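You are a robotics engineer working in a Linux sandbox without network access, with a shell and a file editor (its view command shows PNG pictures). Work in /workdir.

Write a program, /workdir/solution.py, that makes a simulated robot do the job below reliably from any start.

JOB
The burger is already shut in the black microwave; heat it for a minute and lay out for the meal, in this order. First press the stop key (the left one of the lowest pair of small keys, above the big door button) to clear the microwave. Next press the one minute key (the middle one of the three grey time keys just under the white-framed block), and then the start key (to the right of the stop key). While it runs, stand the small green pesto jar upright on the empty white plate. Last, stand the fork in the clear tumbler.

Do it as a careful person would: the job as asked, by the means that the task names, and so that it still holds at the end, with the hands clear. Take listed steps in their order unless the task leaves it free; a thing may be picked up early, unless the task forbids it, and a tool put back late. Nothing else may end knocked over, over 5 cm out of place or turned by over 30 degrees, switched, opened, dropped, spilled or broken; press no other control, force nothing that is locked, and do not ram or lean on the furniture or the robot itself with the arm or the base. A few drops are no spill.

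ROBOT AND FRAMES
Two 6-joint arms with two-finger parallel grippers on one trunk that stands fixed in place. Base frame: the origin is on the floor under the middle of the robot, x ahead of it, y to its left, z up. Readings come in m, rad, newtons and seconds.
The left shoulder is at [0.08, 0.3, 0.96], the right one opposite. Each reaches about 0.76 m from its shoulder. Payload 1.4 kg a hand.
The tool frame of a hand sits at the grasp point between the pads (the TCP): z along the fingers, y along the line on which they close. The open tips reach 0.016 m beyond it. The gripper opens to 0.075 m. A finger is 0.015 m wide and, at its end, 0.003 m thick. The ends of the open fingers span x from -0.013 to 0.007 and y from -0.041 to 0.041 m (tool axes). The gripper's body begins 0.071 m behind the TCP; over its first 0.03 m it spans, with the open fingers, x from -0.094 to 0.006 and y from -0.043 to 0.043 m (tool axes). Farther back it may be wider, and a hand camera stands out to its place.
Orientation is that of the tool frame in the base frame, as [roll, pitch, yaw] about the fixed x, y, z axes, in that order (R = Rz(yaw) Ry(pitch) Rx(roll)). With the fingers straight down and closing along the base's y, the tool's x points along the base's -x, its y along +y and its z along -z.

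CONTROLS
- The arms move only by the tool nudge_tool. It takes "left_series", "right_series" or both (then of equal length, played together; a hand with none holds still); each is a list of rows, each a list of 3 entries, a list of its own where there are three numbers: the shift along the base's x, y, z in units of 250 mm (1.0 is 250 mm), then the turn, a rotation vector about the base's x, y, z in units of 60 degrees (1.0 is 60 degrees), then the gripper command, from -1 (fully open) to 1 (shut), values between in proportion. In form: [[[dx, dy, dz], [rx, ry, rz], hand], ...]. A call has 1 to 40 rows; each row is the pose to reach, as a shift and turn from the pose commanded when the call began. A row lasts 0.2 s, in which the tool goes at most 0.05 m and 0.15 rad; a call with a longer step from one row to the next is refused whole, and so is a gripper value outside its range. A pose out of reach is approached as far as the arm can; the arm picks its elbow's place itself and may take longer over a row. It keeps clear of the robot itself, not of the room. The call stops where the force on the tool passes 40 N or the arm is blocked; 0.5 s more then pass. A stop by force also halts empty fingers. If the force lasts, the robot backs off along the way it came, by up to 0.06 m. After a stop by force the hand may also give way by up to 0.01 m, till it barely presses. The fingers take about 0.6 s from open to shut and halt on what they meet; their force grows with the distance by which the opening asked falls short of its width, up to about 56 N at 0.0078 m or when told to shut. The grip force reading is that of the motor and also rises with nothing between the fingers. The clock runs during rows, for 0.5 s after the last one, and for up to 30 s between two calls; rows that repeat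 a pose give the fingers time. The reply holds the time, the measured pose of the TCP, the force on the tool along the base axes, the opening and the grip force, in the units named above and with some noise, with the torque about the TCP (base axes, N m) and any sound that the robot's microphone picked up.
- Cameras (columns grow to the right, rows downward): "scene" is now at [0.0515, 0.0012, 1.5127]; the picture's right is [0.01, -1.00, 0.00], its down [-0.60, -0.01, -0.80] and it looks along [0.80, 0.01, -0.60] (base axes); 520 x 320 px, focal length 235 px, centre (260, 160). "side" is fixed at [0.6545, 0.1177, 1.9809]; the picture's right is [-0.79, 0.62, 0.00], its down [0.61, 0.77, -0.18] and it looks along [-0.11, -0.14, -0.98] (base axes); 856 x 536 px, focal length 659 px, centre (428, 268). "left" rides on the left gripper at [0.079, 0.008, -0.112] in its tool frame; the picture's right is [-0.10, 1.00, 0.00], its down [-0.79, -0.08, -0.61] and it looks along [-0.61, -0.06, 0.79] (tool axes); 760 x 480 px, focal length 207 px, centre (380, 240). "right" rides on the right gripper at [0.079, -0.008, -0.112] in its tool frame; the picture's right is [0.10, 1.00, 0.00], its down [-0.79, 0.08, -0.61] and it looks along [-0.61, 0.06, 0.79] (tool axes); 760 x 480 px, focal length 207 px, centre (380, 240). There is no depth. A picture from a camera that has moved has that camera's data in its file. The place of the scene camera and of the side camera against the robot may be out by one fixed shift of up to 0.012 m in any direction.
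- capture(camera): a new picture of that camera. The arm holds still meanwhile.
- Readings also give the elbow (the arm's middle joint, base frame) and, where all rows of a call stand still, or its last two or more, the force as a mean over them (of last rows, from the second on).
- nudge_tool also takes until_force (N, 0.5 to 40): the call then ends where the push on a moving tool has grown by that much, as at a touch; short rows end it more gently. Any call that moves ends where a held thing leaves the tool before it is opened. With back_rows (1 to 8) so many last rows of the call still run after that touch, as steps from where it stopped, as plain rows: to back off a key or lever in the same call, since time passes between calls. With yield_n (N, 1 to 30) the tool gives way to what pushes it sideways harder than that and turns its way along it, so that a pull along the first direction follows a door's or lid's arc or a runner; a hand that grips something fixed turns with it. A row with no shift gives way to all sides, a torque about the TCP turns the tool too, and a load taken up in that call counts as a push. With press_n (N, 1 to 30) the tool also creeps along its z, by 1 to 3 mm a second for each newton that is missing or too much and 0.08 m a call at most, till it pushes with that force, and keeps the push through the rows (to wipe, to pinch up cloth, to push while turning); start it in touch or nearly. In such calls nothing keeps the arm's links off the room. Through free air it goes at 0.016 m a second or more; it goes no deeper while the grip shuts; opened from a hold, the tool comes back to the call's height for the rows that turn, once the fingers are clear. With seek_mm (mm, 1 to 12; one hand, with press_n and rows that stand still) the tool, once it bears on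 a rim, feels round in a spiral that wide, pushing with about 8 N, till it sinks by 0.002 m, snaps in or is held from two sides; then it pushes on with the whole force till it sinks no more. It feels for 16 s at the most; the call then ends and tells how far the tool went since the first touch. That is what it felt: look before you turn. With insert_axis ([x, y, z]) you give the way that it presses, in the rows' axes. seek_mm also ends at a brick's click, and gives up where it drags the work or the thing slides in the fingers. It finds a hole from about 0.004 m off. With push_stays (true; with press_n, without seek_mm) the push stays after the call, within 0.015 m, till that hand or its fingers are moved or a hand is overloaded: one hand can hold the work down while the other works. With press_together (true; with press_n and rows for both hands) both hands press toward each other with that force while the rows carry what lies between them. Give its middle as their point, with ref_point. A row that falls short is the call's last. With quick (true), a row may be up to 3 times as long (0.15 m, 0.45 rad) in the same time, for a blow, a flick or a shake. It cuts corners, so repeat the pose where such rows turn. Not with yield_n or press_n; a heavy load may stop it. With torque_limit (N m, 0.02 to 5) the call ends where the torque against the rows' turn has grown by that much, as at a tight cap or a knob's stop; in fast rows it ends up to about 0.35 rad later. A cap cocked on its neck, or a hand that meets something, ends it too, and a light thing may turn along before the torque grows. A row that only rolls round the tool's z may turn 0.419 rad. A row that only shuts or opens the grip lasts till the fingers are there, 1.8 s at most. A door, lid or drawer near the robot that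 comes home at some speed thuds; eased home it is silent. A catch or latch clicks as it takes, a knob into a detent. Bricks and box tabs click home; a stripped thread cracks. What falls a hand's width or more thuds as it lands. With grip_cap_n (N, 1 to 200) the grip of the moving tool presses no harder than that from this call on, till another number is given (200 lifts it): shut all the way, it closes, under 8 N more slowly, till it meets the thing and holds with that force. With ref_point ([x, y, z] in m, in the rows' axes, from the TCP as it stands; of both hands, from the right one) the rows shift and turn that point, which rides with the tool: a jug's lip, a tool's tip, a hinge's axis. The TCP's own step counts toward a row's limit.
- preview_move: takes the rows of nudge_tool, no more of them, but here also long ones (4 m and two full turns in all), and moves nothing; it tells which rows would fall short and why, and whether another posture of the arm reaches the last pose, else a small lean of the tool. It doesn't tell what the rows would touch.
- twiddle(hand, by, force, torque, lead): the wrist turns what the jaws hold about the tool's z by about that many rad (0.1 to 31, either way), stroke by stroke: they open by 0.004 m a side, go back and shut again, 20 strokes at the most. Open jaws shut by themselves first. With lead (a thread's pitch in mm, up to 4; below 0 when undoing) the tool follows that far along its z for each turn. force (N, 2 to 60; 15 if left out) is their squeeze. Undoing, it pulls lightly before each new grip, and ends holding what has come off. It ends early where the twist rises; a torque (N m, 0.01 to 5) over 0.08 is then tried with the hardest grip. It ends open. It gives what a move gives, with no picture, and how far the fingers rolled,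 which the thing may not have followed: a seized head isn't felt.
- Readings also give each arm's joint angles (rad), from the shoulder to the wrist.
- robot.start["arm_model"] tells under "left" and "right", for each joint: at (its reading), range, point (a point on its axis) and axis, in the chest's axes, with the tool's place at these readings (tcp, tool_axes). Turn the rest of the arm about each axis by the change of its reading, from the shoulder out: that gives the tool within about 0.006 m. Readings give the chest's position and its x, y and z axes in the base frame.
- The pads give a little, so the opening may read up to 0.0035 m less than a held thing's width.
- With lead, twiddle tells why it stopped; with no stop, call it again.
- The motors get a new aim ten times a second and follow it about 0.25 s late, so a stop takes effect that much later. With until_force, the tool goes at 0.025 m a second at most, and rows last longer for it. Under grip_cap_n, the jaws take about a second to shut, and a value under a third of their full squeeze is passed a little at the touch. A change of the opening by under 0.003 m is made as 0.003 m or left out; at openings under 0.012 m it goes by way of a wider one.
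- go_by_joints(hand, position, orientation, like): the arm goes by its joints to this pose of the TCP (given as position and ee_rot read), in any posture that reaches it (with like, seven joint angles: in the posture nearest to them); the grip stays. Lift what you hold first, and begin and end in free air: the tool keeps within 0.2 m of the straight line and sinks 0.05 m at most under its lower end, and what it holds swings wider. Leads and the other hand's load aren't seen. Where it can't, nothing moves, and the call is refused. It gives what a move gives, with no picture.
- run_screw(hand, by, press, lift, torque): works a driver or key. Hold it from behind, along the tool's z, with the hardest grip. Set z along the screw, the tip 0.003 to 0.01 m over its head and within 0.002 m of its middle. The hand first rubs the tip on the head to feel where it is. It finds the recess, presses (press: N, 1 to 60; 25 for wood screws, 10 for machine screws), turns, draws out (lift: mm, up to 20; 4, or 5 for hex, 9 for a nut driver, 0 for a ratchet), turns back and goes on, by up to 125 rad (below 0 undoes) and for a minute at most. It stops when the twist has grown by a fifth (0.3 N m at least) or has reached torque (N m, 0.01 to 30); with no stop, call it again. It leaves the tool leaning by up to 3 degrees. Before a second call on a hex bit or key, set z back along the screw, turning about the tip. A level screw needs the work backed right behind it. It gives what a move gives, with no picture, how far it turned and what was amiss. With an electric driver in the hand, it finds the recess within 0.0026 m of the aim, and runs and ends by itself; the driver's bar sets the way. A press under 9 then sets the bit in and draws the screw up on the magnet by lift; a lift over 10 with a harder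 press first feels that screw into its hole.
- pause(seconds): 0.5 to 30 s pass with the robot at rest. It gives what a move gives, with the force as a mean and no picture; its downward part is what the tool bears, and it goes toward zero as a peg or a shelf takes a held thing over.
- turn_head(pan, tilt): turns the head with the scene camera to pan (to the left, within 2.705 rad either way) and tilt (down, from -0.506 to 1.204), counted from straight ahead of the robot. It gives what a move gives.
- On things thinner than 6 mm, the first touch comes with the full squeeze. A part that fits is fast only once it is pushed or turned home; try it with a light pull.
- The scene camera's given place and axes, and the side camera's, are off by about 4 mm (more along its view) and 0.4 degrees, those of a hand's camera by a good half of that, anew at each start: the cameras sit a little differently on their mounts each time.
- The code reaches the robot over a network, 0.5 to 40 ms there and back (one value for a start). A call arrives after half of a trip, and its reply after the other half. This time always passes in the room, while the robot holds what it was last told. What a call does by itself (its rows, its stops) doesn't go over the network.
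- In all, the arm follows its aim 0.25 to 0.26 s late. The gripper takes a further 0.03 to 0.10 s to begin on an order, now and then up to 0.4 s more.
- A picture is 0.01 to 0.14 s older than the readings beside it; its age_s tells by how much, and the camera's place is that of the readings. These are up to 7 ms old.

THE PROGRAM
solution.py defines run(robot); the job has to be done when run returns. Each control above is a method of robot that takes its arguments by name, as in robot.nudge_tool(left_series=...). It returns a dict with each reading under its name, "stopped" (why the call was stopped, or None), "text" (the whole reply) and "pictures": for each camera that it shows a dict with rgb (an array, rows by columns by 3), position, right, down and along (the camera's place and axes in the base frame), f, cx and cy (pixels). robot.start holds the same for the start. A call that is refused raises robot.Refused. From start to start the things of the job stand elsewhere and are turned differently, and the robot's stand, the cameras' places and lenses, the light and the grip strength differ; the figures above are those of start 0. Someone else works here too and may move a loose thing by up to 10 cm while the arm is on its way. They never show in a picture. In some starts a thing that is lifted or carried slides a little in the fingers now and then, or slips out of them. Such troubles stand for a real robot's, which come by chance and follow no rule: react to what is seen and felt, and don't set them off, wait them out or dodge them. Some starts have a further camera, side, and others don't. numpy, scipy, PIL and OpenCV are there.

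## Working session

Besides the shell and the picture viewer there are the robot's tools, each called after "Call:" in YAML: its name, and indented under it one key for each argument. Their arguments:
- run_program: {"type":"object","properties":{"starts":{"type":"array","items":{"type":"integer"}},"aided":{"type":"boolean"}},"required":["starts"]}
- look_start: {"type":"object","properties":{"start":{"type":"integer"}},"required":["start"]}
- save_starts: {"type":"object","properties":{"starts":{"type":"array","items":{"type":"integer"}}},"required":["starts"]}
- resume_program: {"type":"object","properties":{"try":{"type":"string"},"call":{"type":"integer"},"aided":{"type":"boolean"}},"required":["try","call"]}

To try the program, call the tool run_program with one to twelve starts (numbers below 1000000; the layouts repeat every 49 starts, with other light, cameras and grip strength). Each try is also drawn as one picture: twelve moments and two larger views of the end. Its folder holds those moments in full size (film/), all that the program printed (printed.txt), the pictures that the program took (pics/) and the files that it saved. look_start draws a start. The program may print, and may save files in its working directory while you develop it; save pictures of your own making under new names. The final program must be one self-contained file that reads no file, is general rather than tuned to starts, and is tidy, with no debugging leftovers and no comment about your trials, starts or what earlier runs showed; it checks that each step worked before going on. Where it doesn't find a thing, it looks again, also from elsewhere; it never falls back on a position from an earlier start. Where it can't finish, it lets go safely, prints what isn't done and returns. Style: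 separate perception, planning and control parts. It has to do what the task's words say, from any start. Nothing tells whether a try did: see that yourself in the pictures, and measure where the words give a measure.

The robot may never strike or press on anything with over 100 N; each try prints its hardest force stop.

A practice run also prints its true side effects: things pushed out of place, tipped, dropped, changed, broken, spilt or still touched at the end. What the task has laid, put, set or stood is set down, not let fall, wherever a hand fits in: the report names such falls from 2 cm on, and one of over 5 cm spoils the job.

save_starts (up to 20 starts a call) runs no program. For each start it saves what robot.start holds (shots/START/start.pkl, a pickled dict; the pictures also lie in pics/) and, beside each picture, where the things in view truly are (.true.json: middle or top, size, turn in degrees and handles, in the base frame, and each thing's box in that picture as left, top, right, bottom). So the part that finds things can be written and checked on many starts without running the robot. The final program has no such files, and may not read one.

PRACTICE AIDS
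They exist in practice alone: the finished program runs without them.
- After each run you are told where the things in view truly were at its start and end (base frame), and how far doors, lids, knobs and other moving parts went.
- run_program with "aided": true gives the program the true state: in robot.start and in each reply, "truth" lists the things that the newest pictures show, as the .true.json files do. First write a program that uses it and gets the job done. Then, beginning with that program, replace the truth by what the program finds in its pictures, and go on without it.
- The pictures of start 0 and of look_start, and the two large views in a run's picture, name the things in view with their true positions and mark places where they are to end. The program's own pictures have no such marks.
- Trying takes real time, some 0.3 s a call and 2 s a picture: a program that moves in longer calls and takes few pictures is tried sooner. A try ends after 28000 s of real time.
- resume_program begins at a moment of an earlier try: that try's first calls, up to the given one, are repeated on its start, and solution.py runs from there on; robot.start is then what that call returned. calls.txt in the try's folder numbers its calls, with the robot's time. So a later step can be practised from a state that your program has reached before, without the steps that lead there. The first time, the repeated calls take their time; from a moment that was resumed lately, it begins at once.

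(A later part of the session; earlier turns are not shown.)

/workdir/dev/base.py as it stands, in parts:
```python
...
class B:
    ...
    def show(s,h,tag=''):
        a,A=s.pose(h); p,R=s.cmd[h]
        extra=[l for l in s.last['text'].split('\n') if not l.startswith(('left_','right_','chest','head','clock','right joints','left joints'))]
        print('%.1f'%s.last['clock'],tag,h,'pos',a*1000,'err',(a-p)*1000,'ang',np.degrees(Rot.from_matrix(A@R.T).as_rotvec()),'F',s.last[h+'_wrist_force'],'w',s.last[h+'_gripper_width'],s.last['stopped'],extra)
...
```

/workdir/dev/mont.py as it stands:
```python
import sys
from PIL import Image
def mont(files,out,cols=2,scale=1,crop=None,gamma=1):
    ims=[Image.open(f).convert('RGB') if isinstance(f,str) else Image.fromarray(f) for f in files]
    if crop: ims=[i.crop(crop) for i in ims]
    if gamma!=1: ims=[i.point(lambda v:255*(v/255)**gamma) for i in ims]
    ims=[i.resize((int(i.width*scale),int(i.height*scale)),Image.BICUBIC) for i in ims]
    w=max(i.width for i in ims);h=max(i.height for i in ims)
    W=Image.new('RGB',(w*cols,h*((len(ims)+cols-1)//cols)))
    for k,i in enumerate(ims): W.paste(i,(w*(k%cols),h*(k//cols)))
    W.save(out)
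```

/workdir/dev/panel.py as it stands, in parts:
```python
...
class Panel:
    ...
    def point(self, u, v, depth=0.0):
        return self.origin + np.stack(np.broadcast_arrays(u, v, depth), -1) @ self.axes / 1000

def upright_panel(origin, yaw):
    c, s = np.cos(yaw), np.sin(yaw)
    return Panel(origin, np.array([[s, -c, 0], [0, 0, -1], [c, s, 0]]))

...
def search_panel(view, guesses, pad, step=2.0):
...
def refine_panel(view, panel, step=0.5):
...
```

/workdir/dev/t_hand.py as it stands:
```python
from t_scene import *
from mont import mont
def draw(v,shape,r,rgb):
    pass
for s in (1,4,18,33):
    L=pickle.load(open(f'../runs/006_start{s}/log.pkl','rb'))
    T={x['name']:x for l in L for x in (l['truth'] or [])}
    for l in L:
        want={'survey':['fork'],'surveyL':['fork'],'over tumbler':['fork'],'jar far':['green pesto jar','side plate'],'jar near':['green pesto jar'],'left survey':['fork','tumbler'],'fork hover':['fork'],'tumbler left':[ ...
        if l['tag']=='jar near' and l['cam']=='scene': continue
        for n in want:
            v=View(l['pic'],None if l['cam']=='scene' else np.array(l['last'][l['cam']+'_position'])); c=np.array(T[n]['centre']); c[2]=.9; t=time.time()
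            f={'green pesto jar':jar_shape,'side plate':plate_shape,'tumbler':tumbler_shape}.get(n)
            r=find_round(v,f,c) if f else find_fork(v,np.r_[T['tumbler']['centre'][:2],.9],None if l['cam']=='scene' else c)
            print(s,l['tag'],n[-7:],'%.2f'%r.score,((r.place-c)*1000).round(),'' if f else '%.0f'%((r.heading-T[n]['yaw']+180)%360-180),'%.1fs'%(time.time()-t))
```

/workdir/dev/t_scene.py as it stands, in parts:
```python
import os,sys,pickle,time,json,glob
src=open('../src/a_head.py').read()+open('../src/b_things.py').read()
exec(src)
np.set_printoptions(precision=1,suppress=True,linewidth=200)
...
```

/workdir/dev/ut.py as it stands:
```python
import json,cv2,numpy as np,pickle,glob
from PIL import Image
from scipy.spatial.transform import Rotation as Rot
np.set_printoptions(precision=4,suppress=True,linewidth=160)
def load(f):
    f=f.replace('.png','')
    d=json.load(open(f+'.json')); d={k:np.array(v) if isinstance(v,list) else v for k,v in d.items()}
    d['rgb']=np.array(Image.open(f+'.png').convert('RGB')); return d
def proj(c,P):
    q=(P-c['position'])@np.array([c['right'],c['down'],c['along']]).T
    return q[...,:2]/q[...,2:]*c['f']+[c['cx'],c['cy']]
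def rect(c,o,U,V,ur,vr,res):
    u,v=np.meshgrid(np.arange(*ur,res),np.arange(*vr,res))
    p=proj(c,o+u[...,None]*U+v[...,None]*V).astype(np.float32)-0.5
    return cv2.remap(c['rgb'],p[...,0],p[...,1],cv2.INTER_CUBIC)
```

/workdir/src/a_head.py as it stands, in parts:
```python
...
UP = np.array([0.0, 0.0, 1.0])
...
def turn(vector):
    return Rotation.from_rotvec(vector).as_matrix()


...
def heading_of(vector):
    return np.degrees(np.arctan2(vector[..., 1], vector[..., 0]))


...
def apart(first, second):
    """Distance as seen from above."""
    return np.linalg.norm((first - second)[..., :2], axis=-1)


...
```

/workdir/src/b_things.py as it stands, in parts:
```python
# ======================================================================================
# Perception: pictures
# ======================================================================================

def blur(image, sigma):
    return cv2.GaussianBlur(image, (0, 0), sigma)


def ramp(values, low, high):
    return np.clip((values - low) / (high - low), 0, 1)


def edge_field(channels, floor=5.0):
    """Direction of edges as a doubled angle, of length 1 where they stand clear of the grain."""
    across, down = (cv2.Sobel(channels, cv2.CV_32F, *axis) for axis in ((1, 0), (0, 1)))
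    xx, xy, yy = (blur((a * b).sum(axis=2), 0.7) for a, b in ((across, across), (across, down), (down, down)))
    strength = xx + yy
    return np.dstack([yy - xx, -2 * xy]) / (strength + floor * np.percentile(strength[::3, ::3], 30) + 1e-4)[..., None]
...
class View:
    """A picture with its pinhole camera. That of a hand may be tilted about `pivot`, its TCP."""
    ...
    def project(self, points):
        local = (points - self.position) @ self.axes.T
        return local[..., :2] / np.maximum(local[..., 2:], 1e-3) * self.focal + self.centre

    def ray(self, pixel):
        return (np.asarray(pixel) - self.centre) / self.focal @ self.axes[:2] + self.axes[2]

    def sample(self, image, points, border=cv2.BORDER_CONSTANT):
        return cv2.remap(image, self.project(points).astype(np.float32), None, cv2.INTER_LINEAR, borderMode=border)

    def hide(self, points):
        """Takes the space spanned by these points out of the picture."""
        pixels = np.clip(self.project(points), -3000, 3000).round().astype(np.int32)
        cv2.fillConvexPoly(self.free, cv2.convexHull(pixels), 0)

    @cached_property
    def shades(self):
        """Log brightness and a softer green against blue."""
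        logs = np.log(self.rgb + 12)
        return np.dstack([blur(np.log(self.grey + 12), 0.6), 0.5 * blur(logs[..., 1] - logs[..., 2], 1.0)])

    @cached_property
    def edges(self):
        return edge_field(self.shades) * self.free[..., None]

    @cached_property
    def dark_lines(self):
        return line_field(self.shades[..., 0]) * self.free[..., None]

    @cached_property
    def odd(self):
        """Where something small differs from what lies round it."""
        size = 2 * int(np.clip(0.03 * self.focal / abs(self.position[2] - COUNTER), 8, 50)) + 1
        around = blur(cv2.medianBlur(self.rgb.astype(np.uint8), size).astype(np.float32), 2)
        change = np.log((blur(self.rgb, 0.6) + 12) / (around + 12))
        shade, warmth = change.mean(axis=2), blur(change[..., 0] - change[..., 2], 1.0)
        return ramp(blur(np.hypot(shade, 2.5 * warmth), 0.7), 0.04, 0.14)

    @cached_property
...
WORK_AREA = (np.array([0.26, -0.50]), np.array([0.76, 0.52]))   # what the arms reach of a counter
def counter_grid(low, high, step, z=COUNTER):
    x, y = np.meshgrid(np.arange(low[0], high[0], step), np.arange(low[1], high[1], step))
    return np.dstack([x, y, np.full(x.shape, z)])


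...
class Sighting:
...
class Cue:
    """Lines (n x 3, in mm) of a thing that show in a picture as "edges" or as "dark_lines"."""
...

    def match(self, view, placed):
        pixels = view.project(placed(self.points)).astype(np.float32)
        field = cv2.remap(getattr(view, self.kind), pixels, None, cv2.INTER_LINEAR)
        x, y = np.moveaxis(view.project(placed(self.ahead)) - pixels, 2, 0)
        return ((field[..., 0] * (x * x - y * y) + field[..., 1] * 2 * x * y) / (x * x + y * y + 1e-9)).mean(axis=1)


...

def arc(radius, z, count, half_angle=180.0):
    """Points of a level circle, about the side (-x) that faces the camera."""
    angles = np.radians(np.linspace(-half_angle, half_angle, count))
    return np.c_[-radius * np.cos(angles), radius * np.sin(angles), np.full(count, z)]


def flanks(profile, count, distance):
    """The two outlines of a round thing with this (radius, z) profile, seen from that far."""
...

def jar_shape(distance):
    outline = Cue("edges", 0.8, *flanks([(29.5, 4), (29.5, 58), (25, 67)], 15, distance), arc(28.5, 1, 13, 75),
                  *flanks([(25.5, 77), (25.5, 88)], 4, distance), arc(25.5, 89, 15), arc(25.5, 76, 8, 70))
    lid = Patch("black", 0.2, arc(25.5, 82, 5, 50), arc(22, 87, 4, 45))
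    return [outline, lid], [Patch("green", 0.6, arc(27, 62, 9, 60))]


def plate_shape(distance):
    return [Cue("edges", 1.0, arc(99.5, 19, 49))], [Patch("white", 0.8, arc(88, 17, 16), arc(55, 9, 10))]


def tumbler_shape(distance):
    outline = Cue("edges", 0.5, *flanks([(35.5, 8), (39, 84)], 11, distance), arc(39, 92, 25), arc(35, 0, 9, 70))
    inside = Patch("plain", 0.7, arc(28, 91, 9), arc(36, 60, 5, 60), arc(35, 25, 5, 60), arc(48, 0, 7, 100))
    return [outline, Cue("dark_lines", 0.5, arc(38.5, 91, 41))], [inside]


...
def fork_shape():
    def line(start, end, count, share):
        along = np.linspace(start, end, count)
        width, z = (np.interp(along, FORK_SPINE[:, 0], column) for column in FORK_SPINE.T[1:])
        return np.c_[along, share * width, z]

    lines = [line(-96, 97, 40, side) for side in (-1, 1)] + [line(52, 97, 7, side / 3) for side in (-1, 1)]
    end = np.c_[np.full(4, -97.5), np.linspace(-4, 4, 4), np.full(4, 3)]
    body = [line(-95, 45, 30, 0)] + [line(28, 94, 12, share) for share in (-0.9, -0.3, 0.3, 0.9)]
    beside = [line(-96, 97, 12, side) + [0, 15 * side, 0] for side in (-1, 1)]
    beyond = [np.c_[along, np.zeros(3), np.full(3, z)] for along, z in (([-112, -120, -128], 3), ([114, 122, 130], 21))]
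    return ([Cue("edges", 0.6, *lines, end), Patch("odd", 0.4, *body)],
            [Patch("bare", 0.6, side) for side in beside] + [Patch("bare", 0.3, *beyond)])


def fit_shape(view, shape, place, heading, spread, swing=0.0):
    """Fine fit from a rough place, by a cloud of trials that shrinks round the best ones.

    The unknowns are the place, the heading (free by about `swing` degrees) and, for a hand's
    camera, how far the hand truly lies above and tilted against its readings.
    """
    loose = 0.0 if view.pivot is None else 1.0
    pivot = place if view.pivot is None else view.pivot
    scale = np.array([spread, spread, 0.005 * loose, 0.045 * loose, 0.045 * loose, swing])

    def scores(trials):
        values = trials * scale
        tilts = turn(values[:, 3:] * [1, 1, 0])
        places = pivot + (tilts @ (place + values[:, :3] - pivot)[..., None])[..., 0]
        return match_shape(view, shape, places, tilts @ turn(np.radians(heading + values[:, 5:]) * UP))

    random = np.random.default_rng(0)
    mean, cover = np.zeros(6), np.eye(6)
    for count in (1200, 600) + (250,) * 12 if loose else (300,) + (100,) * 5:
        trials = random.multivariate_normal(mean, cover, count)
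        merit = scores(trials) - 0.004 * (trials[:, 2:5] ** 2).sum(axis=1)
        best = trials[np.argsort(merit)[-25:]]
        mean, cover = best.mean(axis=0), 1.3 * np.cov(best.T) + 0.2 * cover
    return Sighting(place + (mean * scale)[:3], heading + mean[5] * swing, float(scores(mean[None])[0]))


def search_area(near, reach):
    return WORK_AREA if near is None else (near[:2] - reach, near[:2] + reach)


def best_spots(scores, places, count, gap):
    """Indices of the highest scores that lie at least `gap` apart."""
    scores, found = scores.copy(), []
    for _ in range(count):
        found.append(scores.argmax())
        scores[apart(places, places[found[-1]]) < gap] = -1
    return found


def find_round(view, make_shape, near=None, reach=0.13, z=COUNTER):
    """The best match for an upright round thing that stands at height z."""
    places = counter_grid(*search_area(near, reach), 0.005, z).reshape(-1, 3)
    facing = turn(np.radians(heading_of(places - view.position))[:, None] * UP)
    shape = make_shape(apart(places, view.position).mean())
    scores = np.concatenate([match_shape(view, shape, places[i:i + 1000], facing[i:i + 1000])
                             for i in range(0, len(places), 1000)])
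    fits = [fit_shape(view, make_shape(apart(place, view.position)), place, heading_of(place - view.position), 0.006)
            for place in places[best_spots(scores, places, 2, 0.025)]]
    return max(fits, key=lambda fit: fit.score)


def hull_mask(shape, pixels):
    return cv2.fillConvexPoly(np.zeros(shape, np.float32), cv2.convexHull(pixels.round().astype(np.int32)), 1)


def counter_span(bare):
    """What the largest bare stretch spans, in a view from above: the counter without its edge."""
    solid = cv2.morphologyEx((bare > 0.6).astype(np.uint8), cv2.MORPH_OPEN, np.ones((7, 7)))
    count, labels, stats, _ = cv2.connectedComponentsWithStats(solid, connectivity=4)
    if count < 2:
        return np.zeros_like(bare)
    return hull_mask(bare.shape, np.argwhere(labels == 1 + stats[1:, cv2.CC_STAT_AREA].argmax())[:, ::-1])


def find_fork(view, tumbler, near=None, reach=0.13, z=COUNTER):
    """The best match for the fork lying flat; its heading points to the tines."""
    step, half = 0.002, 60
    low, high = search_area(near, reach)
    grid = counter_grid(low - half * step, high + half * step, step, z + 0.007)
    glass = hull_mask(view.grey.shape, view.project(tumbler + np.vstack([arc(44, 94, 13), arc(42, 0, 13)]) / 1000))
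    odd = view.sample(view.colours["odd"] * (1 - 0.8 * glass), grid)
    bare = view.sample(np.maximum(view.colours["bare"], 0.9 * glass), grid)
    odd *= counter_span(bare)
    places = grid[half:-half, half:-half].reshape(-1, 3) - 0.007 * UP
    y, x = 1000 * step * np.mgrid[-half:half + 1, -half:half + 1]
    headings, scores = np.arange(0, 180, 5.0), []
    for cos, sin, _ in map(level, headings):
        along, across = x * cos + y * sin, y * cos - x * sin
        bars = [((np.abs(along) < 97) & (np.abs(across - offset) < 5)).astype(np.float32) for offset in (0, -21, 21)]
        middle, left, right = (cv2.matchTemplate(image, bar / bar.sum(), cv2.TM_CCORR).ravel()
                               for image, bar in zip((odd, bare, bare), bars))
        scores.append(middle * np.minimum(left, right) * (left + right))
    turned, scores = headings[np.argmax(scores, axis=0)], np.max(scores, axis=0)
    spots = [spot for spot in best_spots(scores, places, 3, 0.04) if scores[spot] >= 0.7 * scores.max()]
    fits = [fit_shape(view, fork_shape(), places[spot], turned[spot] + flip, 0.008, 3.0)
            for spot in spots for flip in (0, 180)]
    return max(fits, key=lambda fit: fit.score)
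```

```bash
cd /workdir/src; python - <<'E'
s=open('b_things.py').read()
a=s.index('    @cached_property\n    def colours'); b=s.index('# ====',a)
s=s[:a]+'''    @cached_property
    def colours(self):
        """Maps from 0 to 1 of what each pixel is or is not, judged against the counter's colour."""
        counter = counter_grid(*WORK_AREA, 0.01)
        pixels = self.sample(self.rgb, counter)[self.sample(self.free * (1 - self.odd), counter) > 0.9]
        grey = np.median(pixels, axis=0) if len(pixels) else self.rgb.mean(axis=(0, 1))
        red, green, blue = np.moveaxis((blur(self.rgb, 0.6) + 6) / (grey + 6), 2, 0)
        tint = blur(np.hypot(np.log(red / green), np.log(blue / green)), 1.0)
        plain = ramp(green, 0.4, 0.55) * ramp(green, 1.8, 1.5) * ramp(tint, 0.28, 0.15)
        maps = dict(odd=self.odd, black=ramp(green, 0.7, 0.45), not_plain=1 - plain, not_bare=1 - plain * (1 - self.odd),
                    not_white=ramp(np.minimum(red, blue), 1.6, 1.25),
                    not_green=1 - ramp(np.log(green / blue), 0.08, 0.25) * ramp(np.log(green / red), -0.02, 0.06))
        return {name: (image * self.free).astype(np.float32) for name, image in maps.items()}


'''+s[b:]
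s=s.replace('''    def ray(self, pixel):''','''    def project_placed(self, points, places, turns):
        """Columns and rows (places x points) of a thing's points with the thing at each place and turn."""
        poses = self.axes @ np.dstack([turns, places - self.position])
        local = poses.reshape(-1, 4).astype(np.float32) @ np.c_[points, np.ones(len(points))].T.astype(np.float32)
        scale = self.focal / np.maximum(local[2::3], 1e-3)
        return local[0::3] * scale + float(self.centre[0]), local[1::3] * scale + float(self.centre[1])

    def ray(self, pixel):''')
a=s.index('    def match(self, view, placed):\n        pixels'); b=s.index('def arc(')
s=s[:a]+'''    def match(self, view, places, turns):
        pixels = view.project_placed(self.points, places, turns)
        field = cv2.remap(getattr(view, self.kind), *pixels, cv2.INTER_LINEAR)
        x, y = np.subtract(view.project_placed(self.ahead, places, turns), pixels)
        return ((field[..., 0] * (x * x - y * y) + field[..., 1] * 2 * x * y) / (x * x + y * y + 1e-9)).mean(axis=1)


class Patch:
    """Points (in mm) on or round a thing, to be looked up in one of a picture's colour maps."""

    def __init__(self, colour, weight, *points):
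        self.colour, self.weight, self.points = colour, weight, np.vstack(points) / 1000

    def match(self, view, places, turns):
        pixels = view.project_placed(self.points, places, turns)
        return cv2.remap(view.colours[self.colour], *pixels, cv2.INTER_LINEAR).mean(axis=1)


def match_shape(view, shape, places, turns):
    """Scores up to 1 for a shape at each of these places and turns.

    A shape is a list of signs that add to the score, and a list of faults, each of which takes
    up to its weight's share of the score away.
    """
    signs, faults = shape
    score = sum(sign.weight * sign.match(view, places, turns) for sign in signs)
    for fault in faults:
        score = score * (1 - fault.weight * ramp(fault.match(view, places, turns), 0.25, 0.8))
    return score


'''+s[b:]
s=s.replace('Patch("green", 0.6','Patch("not_green", 0.6').replace('Patch("white", 0.8','Patch("not_white", 0.8').replace('Patch("plain", 0.7','Patch("not_plain", 0.7').replace('Patch("bare"','Patch("not_bare"')
a=s.index('def fit_shape'); b=s.index('def search_area')
s=s[:a]+'''def fit_shape(view, shape, place, heading, z, swing=0.0):
    """Fine fit from a rough place, by a cloud of trials that shrinks round the best ones.

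    The heading is free by about `swing` degrees. A hand is truly a few degrees and millimetres off
    its readings, so in its pictures the thing may also seem tilted, and higher or lower than z.
    """
    pivot, loose = (place, 0.0) if view.pivot is None else (view.pivot, 1.0)

    def judge(trials):
        seeming = place + trials[:, :3] * [1, 1, loose]
        tilts = turn(trials[:, 3:] * [loose, loose, 0])
        truly = pivot + np.einsum("nji,nj->ni", tilts, seeming - pivot)
        doubt = ((truly[:, 2] - z) / 0.005) ** 2 + ((trials[:, 3:5] / 0.045) ** 2).sum(axis=1)
        headings = heading + swing * trials[:, 5]
        return match_shape(view, shape, seeming, tilts @ turn(np.radians(headings)[:, None] * UP)), doubt, truly, headings

    random = np.random.default_rng(0)
    sight = np.r_[0.05 * loose * (place - view.position), 0, 0, 0]
    mean, cover = np.zeros(6), np.diag([0.006, 0.006, 0.004, 0.04, 0.04, 1]) ** 2 + np.outer(sight, sight)
    for count in (1500, 700) + (300,) * 11 if loose else (400,) + (150,) * 6:
        trials = random.multivariate_normal(mean, cover, count)
        score, doubt = judge(trials)[:2]
        best = trials[np.argsort(score - 0.004 * doubt)[-30:]]
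        mean, cover = best.mean(axis=0), 1.2 * np.cov(best.T) + 0.2 * cover
    score, doubt, truly, headings = judge(mean[None])
    return Sighting(truly[0], headings[0], float(score[0] - 0.004 * doubt[0]))


'''+s[b:]
a=s.index('    places = counter_grid(*search_area(near, reach), 0.005'); b=s.index('def hull_mask')
s=s[:a]+'''    heights = [z] if view.pivot is None else z + np.linspace(-0.015, 0.015, 7)
    places = np.vstack([counter_grid(*search_area(near, reach), 0.005, height).reshape(-1, 3) for height in heights])
    places = places[view.sample(view.free, places.reshape(len(heights), -1, 3) + 0.03 * UP).ravel() > 0]
    if len(places) == 0:
        return Sighting(view.position, 0.0, 0.0)
    facing = turn(np.radians(heading_of(places - view.position))[:, None] * UP)
    shape = make_shape(apart(places, view.position).mean())
    scores = np.concatenate([match_shape(view, shape, places[i:i + 500], facing[i:i + 500])
                             for i in range(0, len(places), 500)])
    fits = [fit_shape(view, make_shape(apart(place, view.position)), place, heading_of(place - view.position), z)
            for place in places[best_spots(scores, places)]]
    return max(fits, key=lambda fit: fit.score)


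'''+s[b:]
a=s.index('def best_spots'); b=s.index('def find_round')
s=s[:a]+'''def best_spots(scores, places):
    """Indices of the best score and of up to two rivals elsewhere."""
    left, found = scores.copy(), []
    while not found or (len(found) < 3 and left.max() > 0.75 * scores.max()):
        found.append(left.argmax())
        left[apart(places, places[found[-1]]) < 0.03] = -1
    return found


'''+s[b:]
s=s.replace('''view.sample(np.maximum(view.colours["bare"], 0.9 * glass), grid)''','''view.sample(np.maximum(view.free - view.colours["not_bare"], 0.9 * glass), grid)''')
s=s.replace('''    spots = [spot for spot in best_spots(scores, places, 3, 0.04) if scores[spot] >= 0.7 * scores.max()]
    fits = [fit_shape(view, fork_shape(), places[spot], turned[spot] + flip, 0.008, 3.0)
            for spot in spots for flip in (0, 180)]''','''    fits = [fit_shape(view, fork_shape(), places[spot], turned[spot] + flip, z, 3.0)
            for spot in best_spots(scores, places) for flip in (0, 180)]''')
s=s.replace('''    places = places[view.sample(view.free, places.reshape(len(heights), -1, 3) + 0.03 * UP).ravel() > 0]
''','''    places = places[view.shows(places + 0.03 * UP)]
''')
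s=s.replace('''    def hide(self, points):''','''    def shows(self, points):
        pixels = self.project(points)
        return ((pixels > 0) & (pixels < self.grey.shape[::-1])).all(axis=-1)

    def hide(self, points):''')
s+='''# ======================================================================================
# Perception: the robot's own hand
# ======================================================================================

FINGER_COVER = np.array([(19, -2), (19, 6), (-20, -13), (-20, 16), (-58, -24), (-58, 28)])    # mm: z, out from the pad


def hand_view(picture, tcp, axes, opening):
    """A hand camera's picture, with the hand itself left out."""
    view = View(picture, tcp)
    covers = [np.c_[side * (500 * opening + FINGER_COVER[:, 1]), FINGER_COVER[:, 0]] for side in (-1, 1)]
    for cover in covers + [np.array([(-60, -42), (60, -42), (-40, -110), (40, -110)])]:
        view.hide(tcp + np.c_[np.full(len(cover), 4), cover] @ axes.T / 1000)
    return view


'''
open('b_things.py','w').write(s)
E
cd ../dev; cat >> t_scene.py <<'E'
def mkview(l):
    if l['cam']=='scene': return View(l['pic'])
    h=l['cam']; r=l['last']
    return hand_view(l['pic'],np.array(r[h+'_position']),Rotation.from_euler('xyz',r[h+'_ee_rot']).as_matrix(),r[h+'_gripper_width'])
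E
sed -i "s/v=View(l\['pic'\],None if l\['cam'\]=='scene' else np.array(l\['last'\]\[l\['cam'\]+'_position'\]))/v=mkview(l)/" t_hand.py
export OMP_NUM_THREADS=1 OPENBLAS_NUM_THREADS=1; python t_hand.py | paste - -
```

```text
1 survey fork 0.53 [ -3. -15.   0.] 1 1.6s	1 surveyL fork 0.55 [ -1. -12.   0.] 2 1.2s
1 jar far sto jar 0.80 [ 8.  2. -9.]  0.4s	1 jar far e plate 0.97 [-3. -2. -8.]  0.4s
1 jar near sto jar 0.71 [  7.  -0. -10.]  0.4s	1 tumbler watch tumbler 0.49 [ -6. -11. -11.]  0.6s
1 left survey fork 0.61 [-3.  2. -0.] -5 0.8s	1 left survey tumbler 0.50 [-0. -8. -5.]  0.5s
1 fork hover fork 0.29 [ 7. 76. -1.] -21 0.6s	1 tumbler left tumbler 0.62 [ 2. -1. -7.]  0.5s
1 over tumbler fork 0.54 [ 11. -10.   0.] -1 1.2s	4 survey fork 0.68 [9. 6. 0.] 0 1.2s
4 surveyL fork 0.58 [5. 4. 0.] 0 1.4s	4 jar far sto jar 0.80 [9. 2. 1.]  0.4s
4 jar far e plate 0.97 [-6. -2.  3.]  0.4s	4 jar near sto jar 0.68 [ 7. -0.  1.]  0.5s
4 tumbler watch tumbler 0.48 [ -0. -16.   2.]  0.6s	4 left survey fork 0.88 [ 3. -8. -1.] 1 0.9s
4 left survey tumbler 0.41 [-7. -3.  1.]  0.5s	4 fork hover fork 0.91 [-1. -0.  2.] 1 0.8s
4 tumbler left tumbler 0.57 [-6. -0. -0.]  0.6s	4 over tumbler fork 0.68 [8. 8. 0.] -2 1.1s
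18 survey fork 0.61 [-2. -9.  0.] 2 1.2s	18 surveyL fork 0.57 [  6. -28.   0.] 5 1.1s
18 jar far sto jar 0.68 [ 3.  3. 10.]  0.5s	18 jar far e plate 0.40 [10.  9.  2.]  0.4s
18 jar near sto jar 0.57 [-8.  1.  4.]  0.5s	18 tumbler watch tumbler 0.51 [-6.  6.  5.]  0.6s
18 left survey fork 0.84 [ 4.  0. -2.] -2 0.8s	18 left survey tumbler 0.34 [-9. -3.  2.]  0.5s
18 fork hover fork 0.28 [148.  53.  -2.] -177 0.9s	18 tumbler left tumbler 0.65 [-5.  3. -6.]  0.4s
18 over tumbler fork 0.50 [ 16. -48.   0.] 5 1.0s	33 survey fork 0.51 [-5.  1.  0.] -4 1.0s
33 surveyL fork 0.55 [-4.  1.  0.] 0 1.3s	33 jar far sto jar 0.57 [20.  3.  9.]  0.5s
33 jar far e plate 0.66 [13.  6.  3.]  0.5s	33 jar near sto jar 0.43 [-2.  2.  3.]  0.6s
33 tumbler watch tumbler 0.39 [-6. 13.  4.]  0.5s	33 left survey fork 0.82 [ 3. -1. -4.] -1 1.0s
33 left survey tumbler 0.46 [-1. -3. -3.]  0.4s	33 fork hover fork 0.32 [135.  27.   1.] -124 0.9s
33 tumbler left tumbler 0.58 [2. 0. 0.]  0.5s	33 over tumbler fork 0.56 [-5. -1.  0.] -4 1.4s
```

```bash
cd /workdir/dev; cat >> t_scene.py <<'E'
def overlay(v,shape,r,size=200,scale=2):
    signs,faults=shape
    R=turn(np.radians(r.heading)*UP); P=np.vstack([c.points for c in signs if isinstance(c,Cue)])@R.T
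    if hasattr(r,'seem'): px=v.project(P@r.tilt.T+r.seem)
    else: px=v.project(P+r.place)
    c=px.mean(0); M=np.array([[scale,0,size*scale/2-c[0]*scale],[0,scale,size*scale/2-c[1]*scale]])
    im=cv2.warpAffine((255*(v.rgb/255)**.6).astype(np.uint8),M,(int(size*scale),)*2,flags=cv2.INTER_CUBIC)
    for p in px*scale+M[:,2]: cv2.circle(im,tuple(p.round().astype(int)),1,(255,0,0),-1)
    return im
E
python - <<'E'
s=open('t_scene.py').read()
s=s.replace("exec(src)","""src=src.replace("    return Sighting(truly[0], headings[0], float(score[0] - 0.004 * doubt[0]))","    r=Sighting(truly[0], headings[0], float(score[0] - 0.004 * doubt[0])); r.seem=place+mean[:3]*[1,1,loose]; r.tilt=turn(mean[3:]*[loose,loose,0]); return r")
exec(src)""")
open('t_scene.py','w').write(s)
E
cat > t1.py <<'E'
from t_scene import *
from mont import mont
ims=[];ims2=[]
for s in (1,4,18,33):
    L=pickle.load(open(f'../runs/006_start{s}/log.pkl','rb'))
    T={x['name']:x for l in L for x in (l['truth'] or [])}
    for l in L:
        if l['tag'] in('jar far','jar near') and l['cam']=='right':
            v=mkview(l); c=np.r_[T['green pesto jar']['centre'][:2],.9]; r=find_round(v,jar_shape,c)
            ims.append(overlay(v,jar_shape(apart(c,v.position)),r,140,3)); print(np.degrees(Rotation.from_matrix(r.tilt).as_rotvec()))
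        if l['tag']=='fork hover':
            v=mkview(l); ims2.append(cv2.resize((255*np.dstack([v.colours['odd'],v.free-v.colours['not_bare'],v.free-v.colours['not_plain']])).clip(0,255).astype(np.uint8),(420,265)))
mont(ims+ims2,'../m1.png',4)
E
python t1.py | paste - -
```

```text
[-2.3  3.   0. ]	[-0.4  1.9  0. ]
[2.9 2.9 0. ]	[ 1.6 -1.2  0. ]
[ 0.8 -1.6  0. ]	[ 3.  -7.3  0. ]
[-3.  -2.5  0. ]	[ 0.6 -8.7  0. ]
```

View /workdir/m1.png

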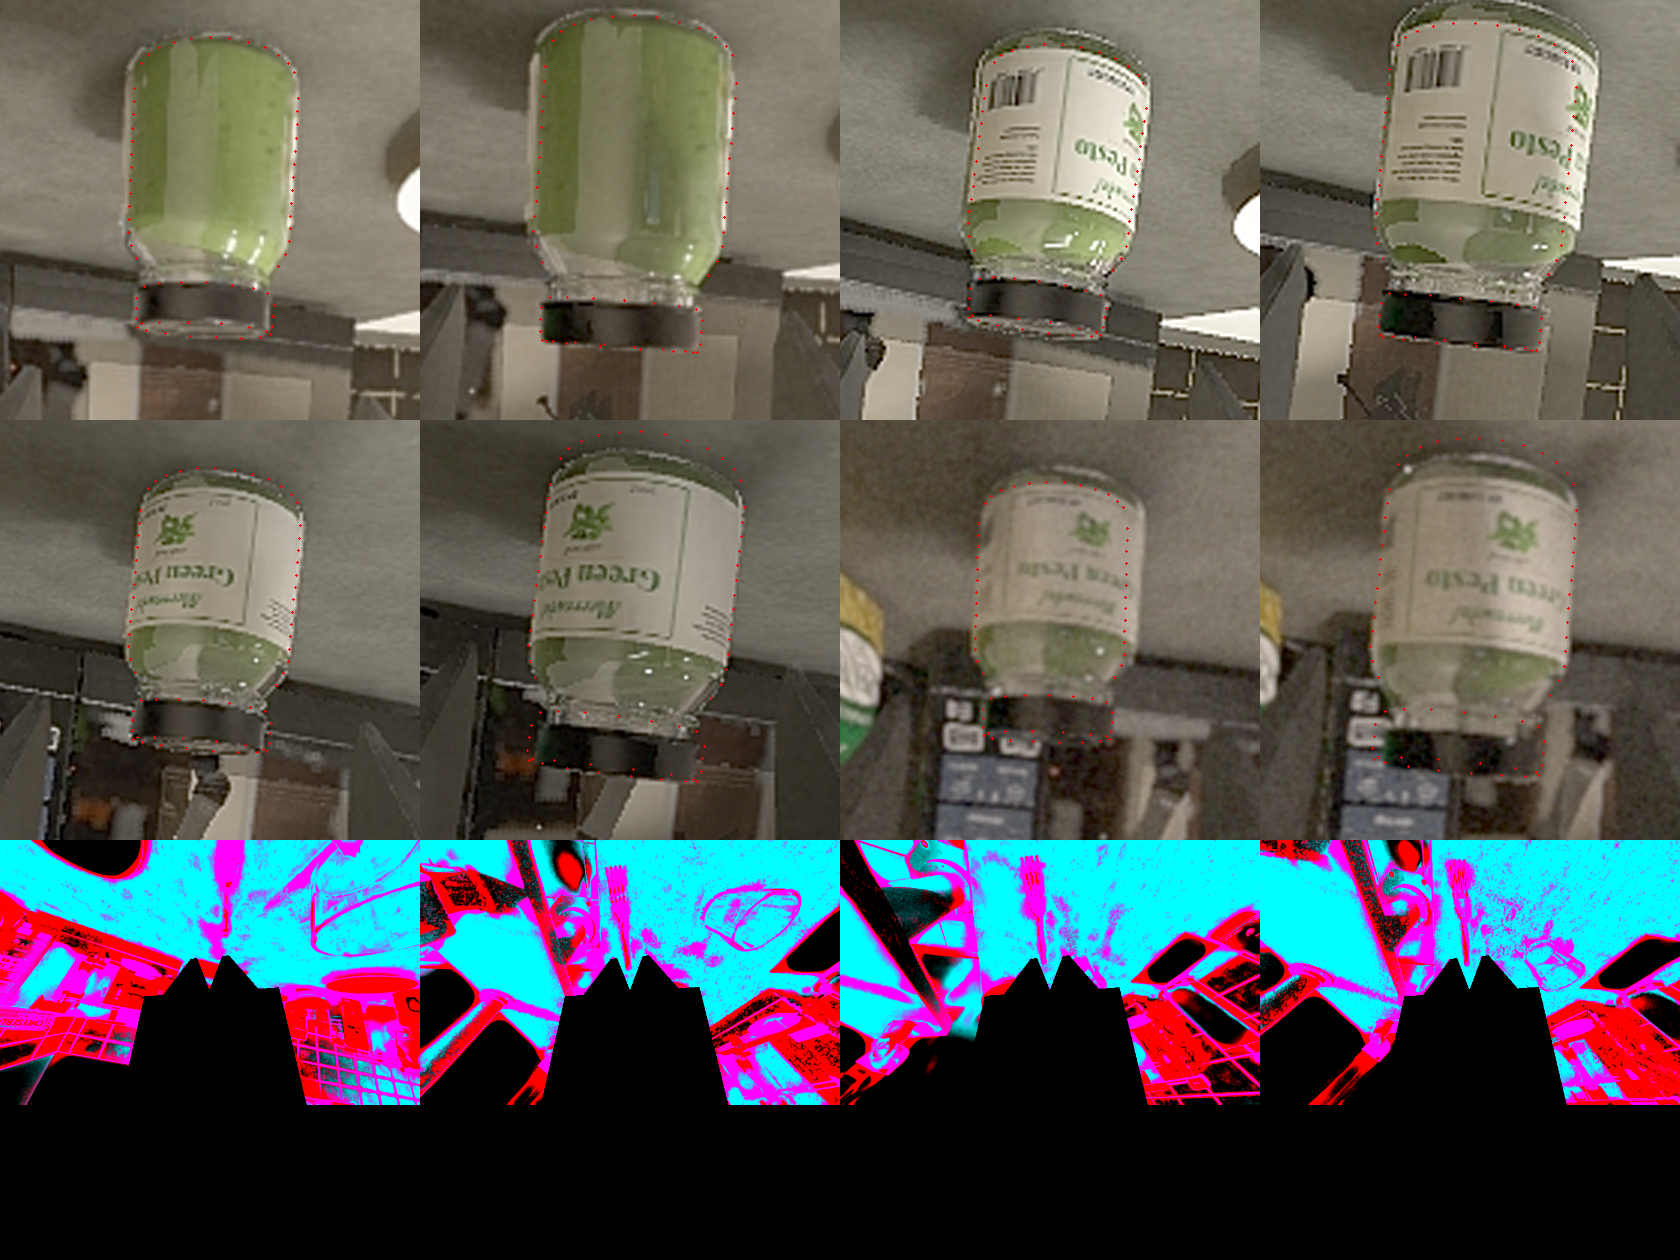

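```bash
cd /workdir/src; python - <<'E'
s=open('b_things.py').read()
a=s.index('def jar_shape'); b=s.index('def plate_shape')
s=s[:a]+'''def jar_shape(distance):
    outline = Cue("edges", 0.8, *flanks([(29.5, 4), (29.5, 58), (25, 67)], 15, distance), arc(28.5, 1, 13, 75),
                  arc(30, 7, 9, 65), arc(30, 52, 9, 65),    # the label's edges
                  *flanks([(25.5, 77), (25.5, 88)], 5, distance), arc(25.5, 89, 13), arc(25.5, 76, 9, 70))
    lid = Patch("black", 0.2, arc(25.5, 79, 5, 50), arc(25.5, 86, 4, 45))
    return [outline, lid], [Patch("not_green", 0.6, arc(28, 60, 9, 60))]


'''+s[b:]
a=s.index('def counter_span'); b=s.index('def find_fork')
s=s[:a]+'''def counter_span(bare):
    """What the main bare stretch in the middle of a view from above spans: the counter less its edge."""
    solid = cv2.morphologyEx((bare > 0.5).astype(np.uint8), cv2.MORPH_OPEN, np.ones((5, 5)))
    labels = cv2.connectedComponents(solid, connectivity=4)[1]
    middle = np.outer(*(np.hanning(size) ** 2 for size in bare.shape)) * solid
    sizes = np.bincount(labels.ravel(), middle.ravel())
    main = sizes > 0.4 * sizes.max()
    return hull_mask(bare.shape, np.argwhere(main[labels])[:, ::-1]) if main.any() else np.zeros_like(bare)


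'''+s[b:]
open('b_things.py','w').write(s)
E
cd ../dev; export OMP_NUM_THREADS=1 OPENBLAS_NUM_THREADS=1; python t_hand.py | grep -E "jar|hover" | paste - -; cat > t1.py <<'E'
from t_scene import *
from mont import mont
ims=[]
for s in (1,4,18,33):
    L=pickle.load(open(f'../runs/006_start{s}/log.pkl','rb'))
    T={x['name']:x for l in L for x in (l['truth'] or [])}
    for l in L:
        if l['tag']=='fork hover':
            v=mkview(l); c=np.r_[T['fork']['centre'][:2],.9]
            r=fit_shape(v,fork_shape(),c,T['fork']['yaw'],.9,3.); print(r); ims.append(overlay(v,fork_shape(),r,250,1.7))
            grid=counter_grid(c[:2]-.25,c[:2]+.25,.002,.907); bare=v.sample(v.free-v.colours['not_bare'],grid)
            ims.append(cv2.resize((255*np.dstack([v.sample(v.colours['odd'],grid),bare,counter_span(bare)])).clip(0,255).astype(np.uint8),(425,425)))
mont(ims,'../m1.png',4)
E
python t1.py
```

```text
1 jar far sto jar 0.67 [ 2. -1. -9.]  0.5s	1 jar far e plate 0.97 [-3. -2. -8.]  0.4s
1 jar near sto jar 0.64 [  2.  -2. -11.]  0.6s	1 fork hover fork 0.46 [17. -0. 11.] 167 0.8s
4 jar far sto jar 0.82 [-0.  0.  1.]  0.4s	4 jar far e plate 0.97 [-6. -2.  3.]  0.4s
4 jar near sto jar 0.73 [-4. -2.  1.]  0.4s	4 fork hover fork 0.91 [-1. -0.  2.] 1 0.8s
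18 jar far sto jar 0.71 [ 2.  0. 10.]  0.4s	18 jar far e plate 0.40 [10.  9.  2.]  0.4s
18 jar near sto jar 0.65 [-1.  2.  6.]  0.5s	18 fork hover fork 0.91 [-6.  1. -4.] -1 0.6s
33 jar far sto jar 0.60 [11. -0. 15.]  0.4s	33 jar far e plate 0.66 [13.  6.  3.]  0.4s
33 jar near sto jar 0.49 [5. 3. 9.]  0.6s	33 fork hover fork 0.87 [-1. -1.  2.] -1 0.9s
Sighting(place=array([0.6, 0.2, 0.9]), heading=np.float64(-166.82526376149644), score=0.6475794167162217)
Sighting(place=array([0.3, 0.3, 0.9]), heading=np.float64(103.31493424527513), score=0.9104296913367375)
Sighting(place=array([0.5, 0.2, 0.9]), heading=np.float64(111.35789788754737), score=0.9056761704179659)
Sighting(place=array([0.4, 0.2, 0.9]), heading=np.float64(103.05686703001399), score=0.8726158510522517)
```

View /workdir/m1.png

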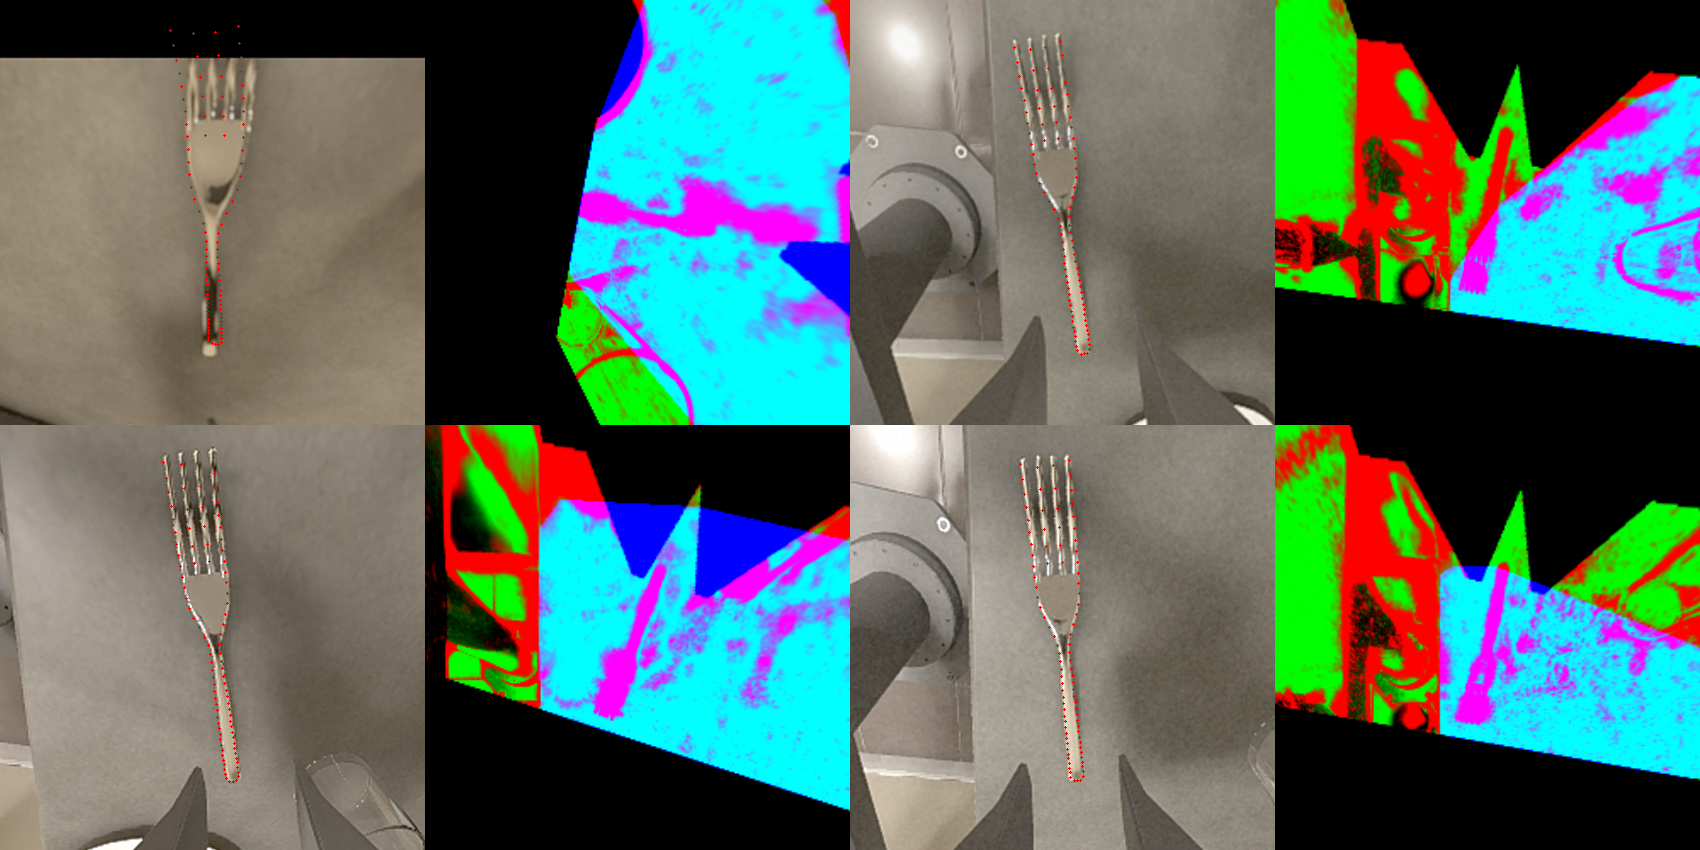

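```bash
cd /workdir/src; python - <<'E'
s=open('b_things.py').read()
a=s.index('def fit_shape'); 
s=s[:a]+'''def best_trial(merit, cover, counts):
    """Maximises a batch function near zero, with a cloud of trials that shrinks round the best ones."""
    random, mean = np.random.default_rng(0), np.zeros(len(cover))
    for count in counts:
        trials = random.multivariate_normal(mean, cover, count)
        best = trials[np.argsort(merit(trials))[-30:]]
        mean, cover = best.mean(axis=0), 1.2 * np.cov(best.T) + 0.2 * cover
    return mean


'''+s[a:]
a=s.index('def fit_shape'); b=s.index('def search_area')
s=s[:a]+'''def fit_shape(view, shape, place, heading, z, swing=0.0):
    """Fine fit from a rough place; the heading is free by about `swing` degrees.

    A hand is truly a few degrees and millimetres off its readings, so in its pictures the thing
    may also seem tilted, and higher or lower than z.
    """
    pivot, loose = (place, 0.0) if view.pivot is None else (view.pivot, 1.0)

    def judge(trials):
        seeming = place + trials[:, :3] * [1, 1, loose]
        tilts = turn(trials[:, 3:] * [loose, loose, 0])
        truly = pivot + np.einsum("nji,nj->ni", tilts, seeming - pivot)
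        doubt = ((truly[:, 2] - z) / 0.005) ** 2 + ((trials[:, 3:5] / 0.045) ** 2).sum(axis=1)
        headings = heading + swing * trials[:, 5]
        score = match_shape(view, shape, seeming, tilts @ turn(np.radians(headings)[:, None] * UP))
        return score - 0.004 * doubt, truly, headings

    sight = np.r_[0.05 * loose * (place - view.position), 0, 0, 0]
    cover = np.diag([0.006, 0.006, 0.004, 0.04, 0.04, 1]) ** 2 + np.outer(sight, sight)
    best = best_trial(lambda trials: judge(trials)[0], cover, [1500, 700] + [300] * 11 if loose else [400] + [150] * 6)
    score, truly, headings = judge(best[None])
    return Sighting(truly[0], headings[0], float(score[0]))


'''+s[b:]
s+='''FINGER_OUTSIDE = np.array([(-17, 12.1), (-9.6, 8.9), (-1.5, 7.1), (7.7, 5.5), (17.5, 3.6)])     # mm: z, out from the pad
FINGER_INSIDE_NEAR = np.array([(-17, -5.8), (-9.1, -4.6), (-0.5, -3.1), (9.1, -1.2), (14.3, 0), (17, 0.3)])
FINGER_INSIDE_FAR = np.array([(-19.7, -10.5), (-3.5, -6.5), (1.2, -5.4), (6.2, -3.1), (14.6, 0), (17.2, 1.5)])


def camera_offset(looks):
    """How far a hand camera sits off its given place, in tool axes, by where its open fingers show.

    Each look is (picture, tcp, tool axes, opening).
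    """
    def outline(picture, tcp, axes, opening):
        near = np.sign((picture["position"] - tcp) @ axes[:, 1])
        z, lines = np.linspace(-15, 17, 17), []
        for side, inside in ((near, FINGER_INSIDE_NEAR), (-near, FINGER_INSIDE_FAR)):
            edges = [np.c_[np.full(len(z), 4), side * (500 * opening + np.interp(z, *edge.T)), z] for edge in (FINGER_OUTSIDE, inside)]
            lines += edges + [np.linspace(edges[0][-1], edges[1][-1], 3) + [0, 0, 0.5]]
        return Cue("edges", 1.0, *lines)

    fits = [(View(look[0]), outline(*look), *look[1:3]) for look in looks]

    def merit(offsets):
        seen = [cue.match(view, tcp - offsets @ axes.T, np.tile(axes, (len(offsets), 1, 1))) for view, cue, tcp, axes in fits]
        return np.mean(seen, axis=0) - 0.004 * ((offsets / 0.0025) ** 2).sum(axis=1)

    offset = best_trial(merit, np.eye(3) * 0.003 ** 2, [1000] + [200] * 7)
    return offset, float(merit(offset[None])[0])


'''
open('b_things.py','w').write(s)
E
cd ../dev; python - <<'E'
s=open('t_scene.py').read()
import re
a=s.index('src=src.replace('); b=s.index('exec(src)')
s=s[:a]+'''src=src.replace("    return Sighting(truly[0], headings[0], float(score[0]))","    r=Sighting(truly[0], headings[0], float(score[0])); r.seem=place+best[:3]*[1,1,loose]; r.tilt=turn(best[3:]*[loose,loose,0]); return r")\n'''+s[b:]
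open('t_scene.py','w').write(s)
E
cat > t_cal.py <<'E'
from t_scene import *
def look(pic,r,h): return (pic,np.array(r[h+'_position']),Rotation.from_euler('xyz',r[h+'_ee_rot']).as_matrix(),r[h+'_gripper_width'])
for s in (1,4,18,33):
    L=pickle.load(open(f'../runs/006_start{s}/log.pkl','rb')); d=pickle.load(open(f'../shots/{s}/start.pkl','rb'))
    ls=[look(d['pictures']['right'],d,'right')]+[look(l['pic'],l['last'],'right') for l in L if l['cam']=='right' and l['last']['right_gripper_width']>.07]
    print(s,*['%s %.2f'%(o*1000,sc) for o,sc in (camera_offset([x]) for x in ls)], '|', camera_offset(ls)[0]*1000)
A=[]
for s in range(60):
    d=pickle.load(open(f'../shots/{s}/start.pkl','rb'))
    A.append([np.r_[o*1000,sc] for o,sc in (camera_offset([look(d['pictures'][h],d,h)]) for h in('left','right'))])
A=np.array(A); np.set_printoptions(precision=2); print(A.mean(0),A.std(0),np.sort(A[:,1,3]),sep='\n')
E
python t_cal.py
```

```text
1 [-1.1  0.2  1.1] 0.93 [-0.8  0.   0.6] 0.69 [-2.5 -0.1  1.6] 0.67 [-1.  -0.3  2.3] 0.76 | [-1.3  0.2  1.6]
4 [-2.7  1.2  7.3] 0.74 [-3.2  1.   8. ] 0.54 [ 4.7  4.9 -2.8] 0.49 [-2.6  1.1  6.9] 0.72 | [-2.7  1.1  7.1]
18 [-0.3 -1.3 -3.5] 0.94 [-0.9 -1.6 -1.2] 0.53 [-0.6 -1.4 -0.6] 0.48 [ 0.4 -1.3 -1.3] 0.70 | [-0.4 -1.4 -1.6]
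33 [ 3.8 -3.5 -0.2] 0.65 [ 3.6 -4.2 -2. ] 0.54 [ 4.7 -3.5 -5.2] 0.44 [ 3.8 -3.2 -1. ] 0.66 | [ 3.9 -3.8 -2. ]
[[-0.64  0.36  0.81  0.89]
 [-0.29 -0.16 -0.2   0.89]]
[[1.98 1.52 2.26 0.04]
 [1.61 1.3  2.33 0.09]]
[0.6  0.65 0.67 0.68 0.69 0.7  0.74 0.74 0.78 0.83 0.87 0.89 0.9  0.9  0.91 0.91 0.91 0.91 0.91 0.91 0.91 0.92 0.92 0.92 0.92 0.92 0.92 0.92 0.92 0.93 0.93 0.93 0.93 0.93 0.93 0.93 0.93 0.93 0.93
 0.93 0.93 0.93 0.93 0.93 0.93 0.93 0.94 0.94 0.94 0.94 0.94 0.94 0.94 0.94 0.94 0.94 0.94 0.94 0.94 0.94]
```

```bash
cd /workdir/dev
cat > t1.py <<'E'
from ut import *
from panel import *
from mont import mont
o=np.array([0.796,-0.308,1.046]); ims=[]
for r,x in [('005',x) for x in ['015','055','068','087','092','102','105','108','113']]+[('004',x) for x in ['024','040','054']]:
    v=View(load(f'../runs/{r}_start0/pics/{x}_right'))
    p=search_panel(v,[upright_panel(o,np.radians(-16.2))],20); p=refine_panel(v,p); p=refine_panel(v,p)
    U,V=np.meshgrid(np.arange(-25+.05,25,.125),np.arange(-95+.05,-70,.125))
    im=v.sample(v.rgb,p.point(U,V)).astype(np.uint8)
    for u in range(-20,25,5): im[:8,int((u+25)*8)]=255
    for w in range(-90,-70,5): im[int((w+95)*8),:8]=255
    ims.append(im)
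mont(ims,'../m1.png',4)
E
python t1.py
```

```text
(no output)
```

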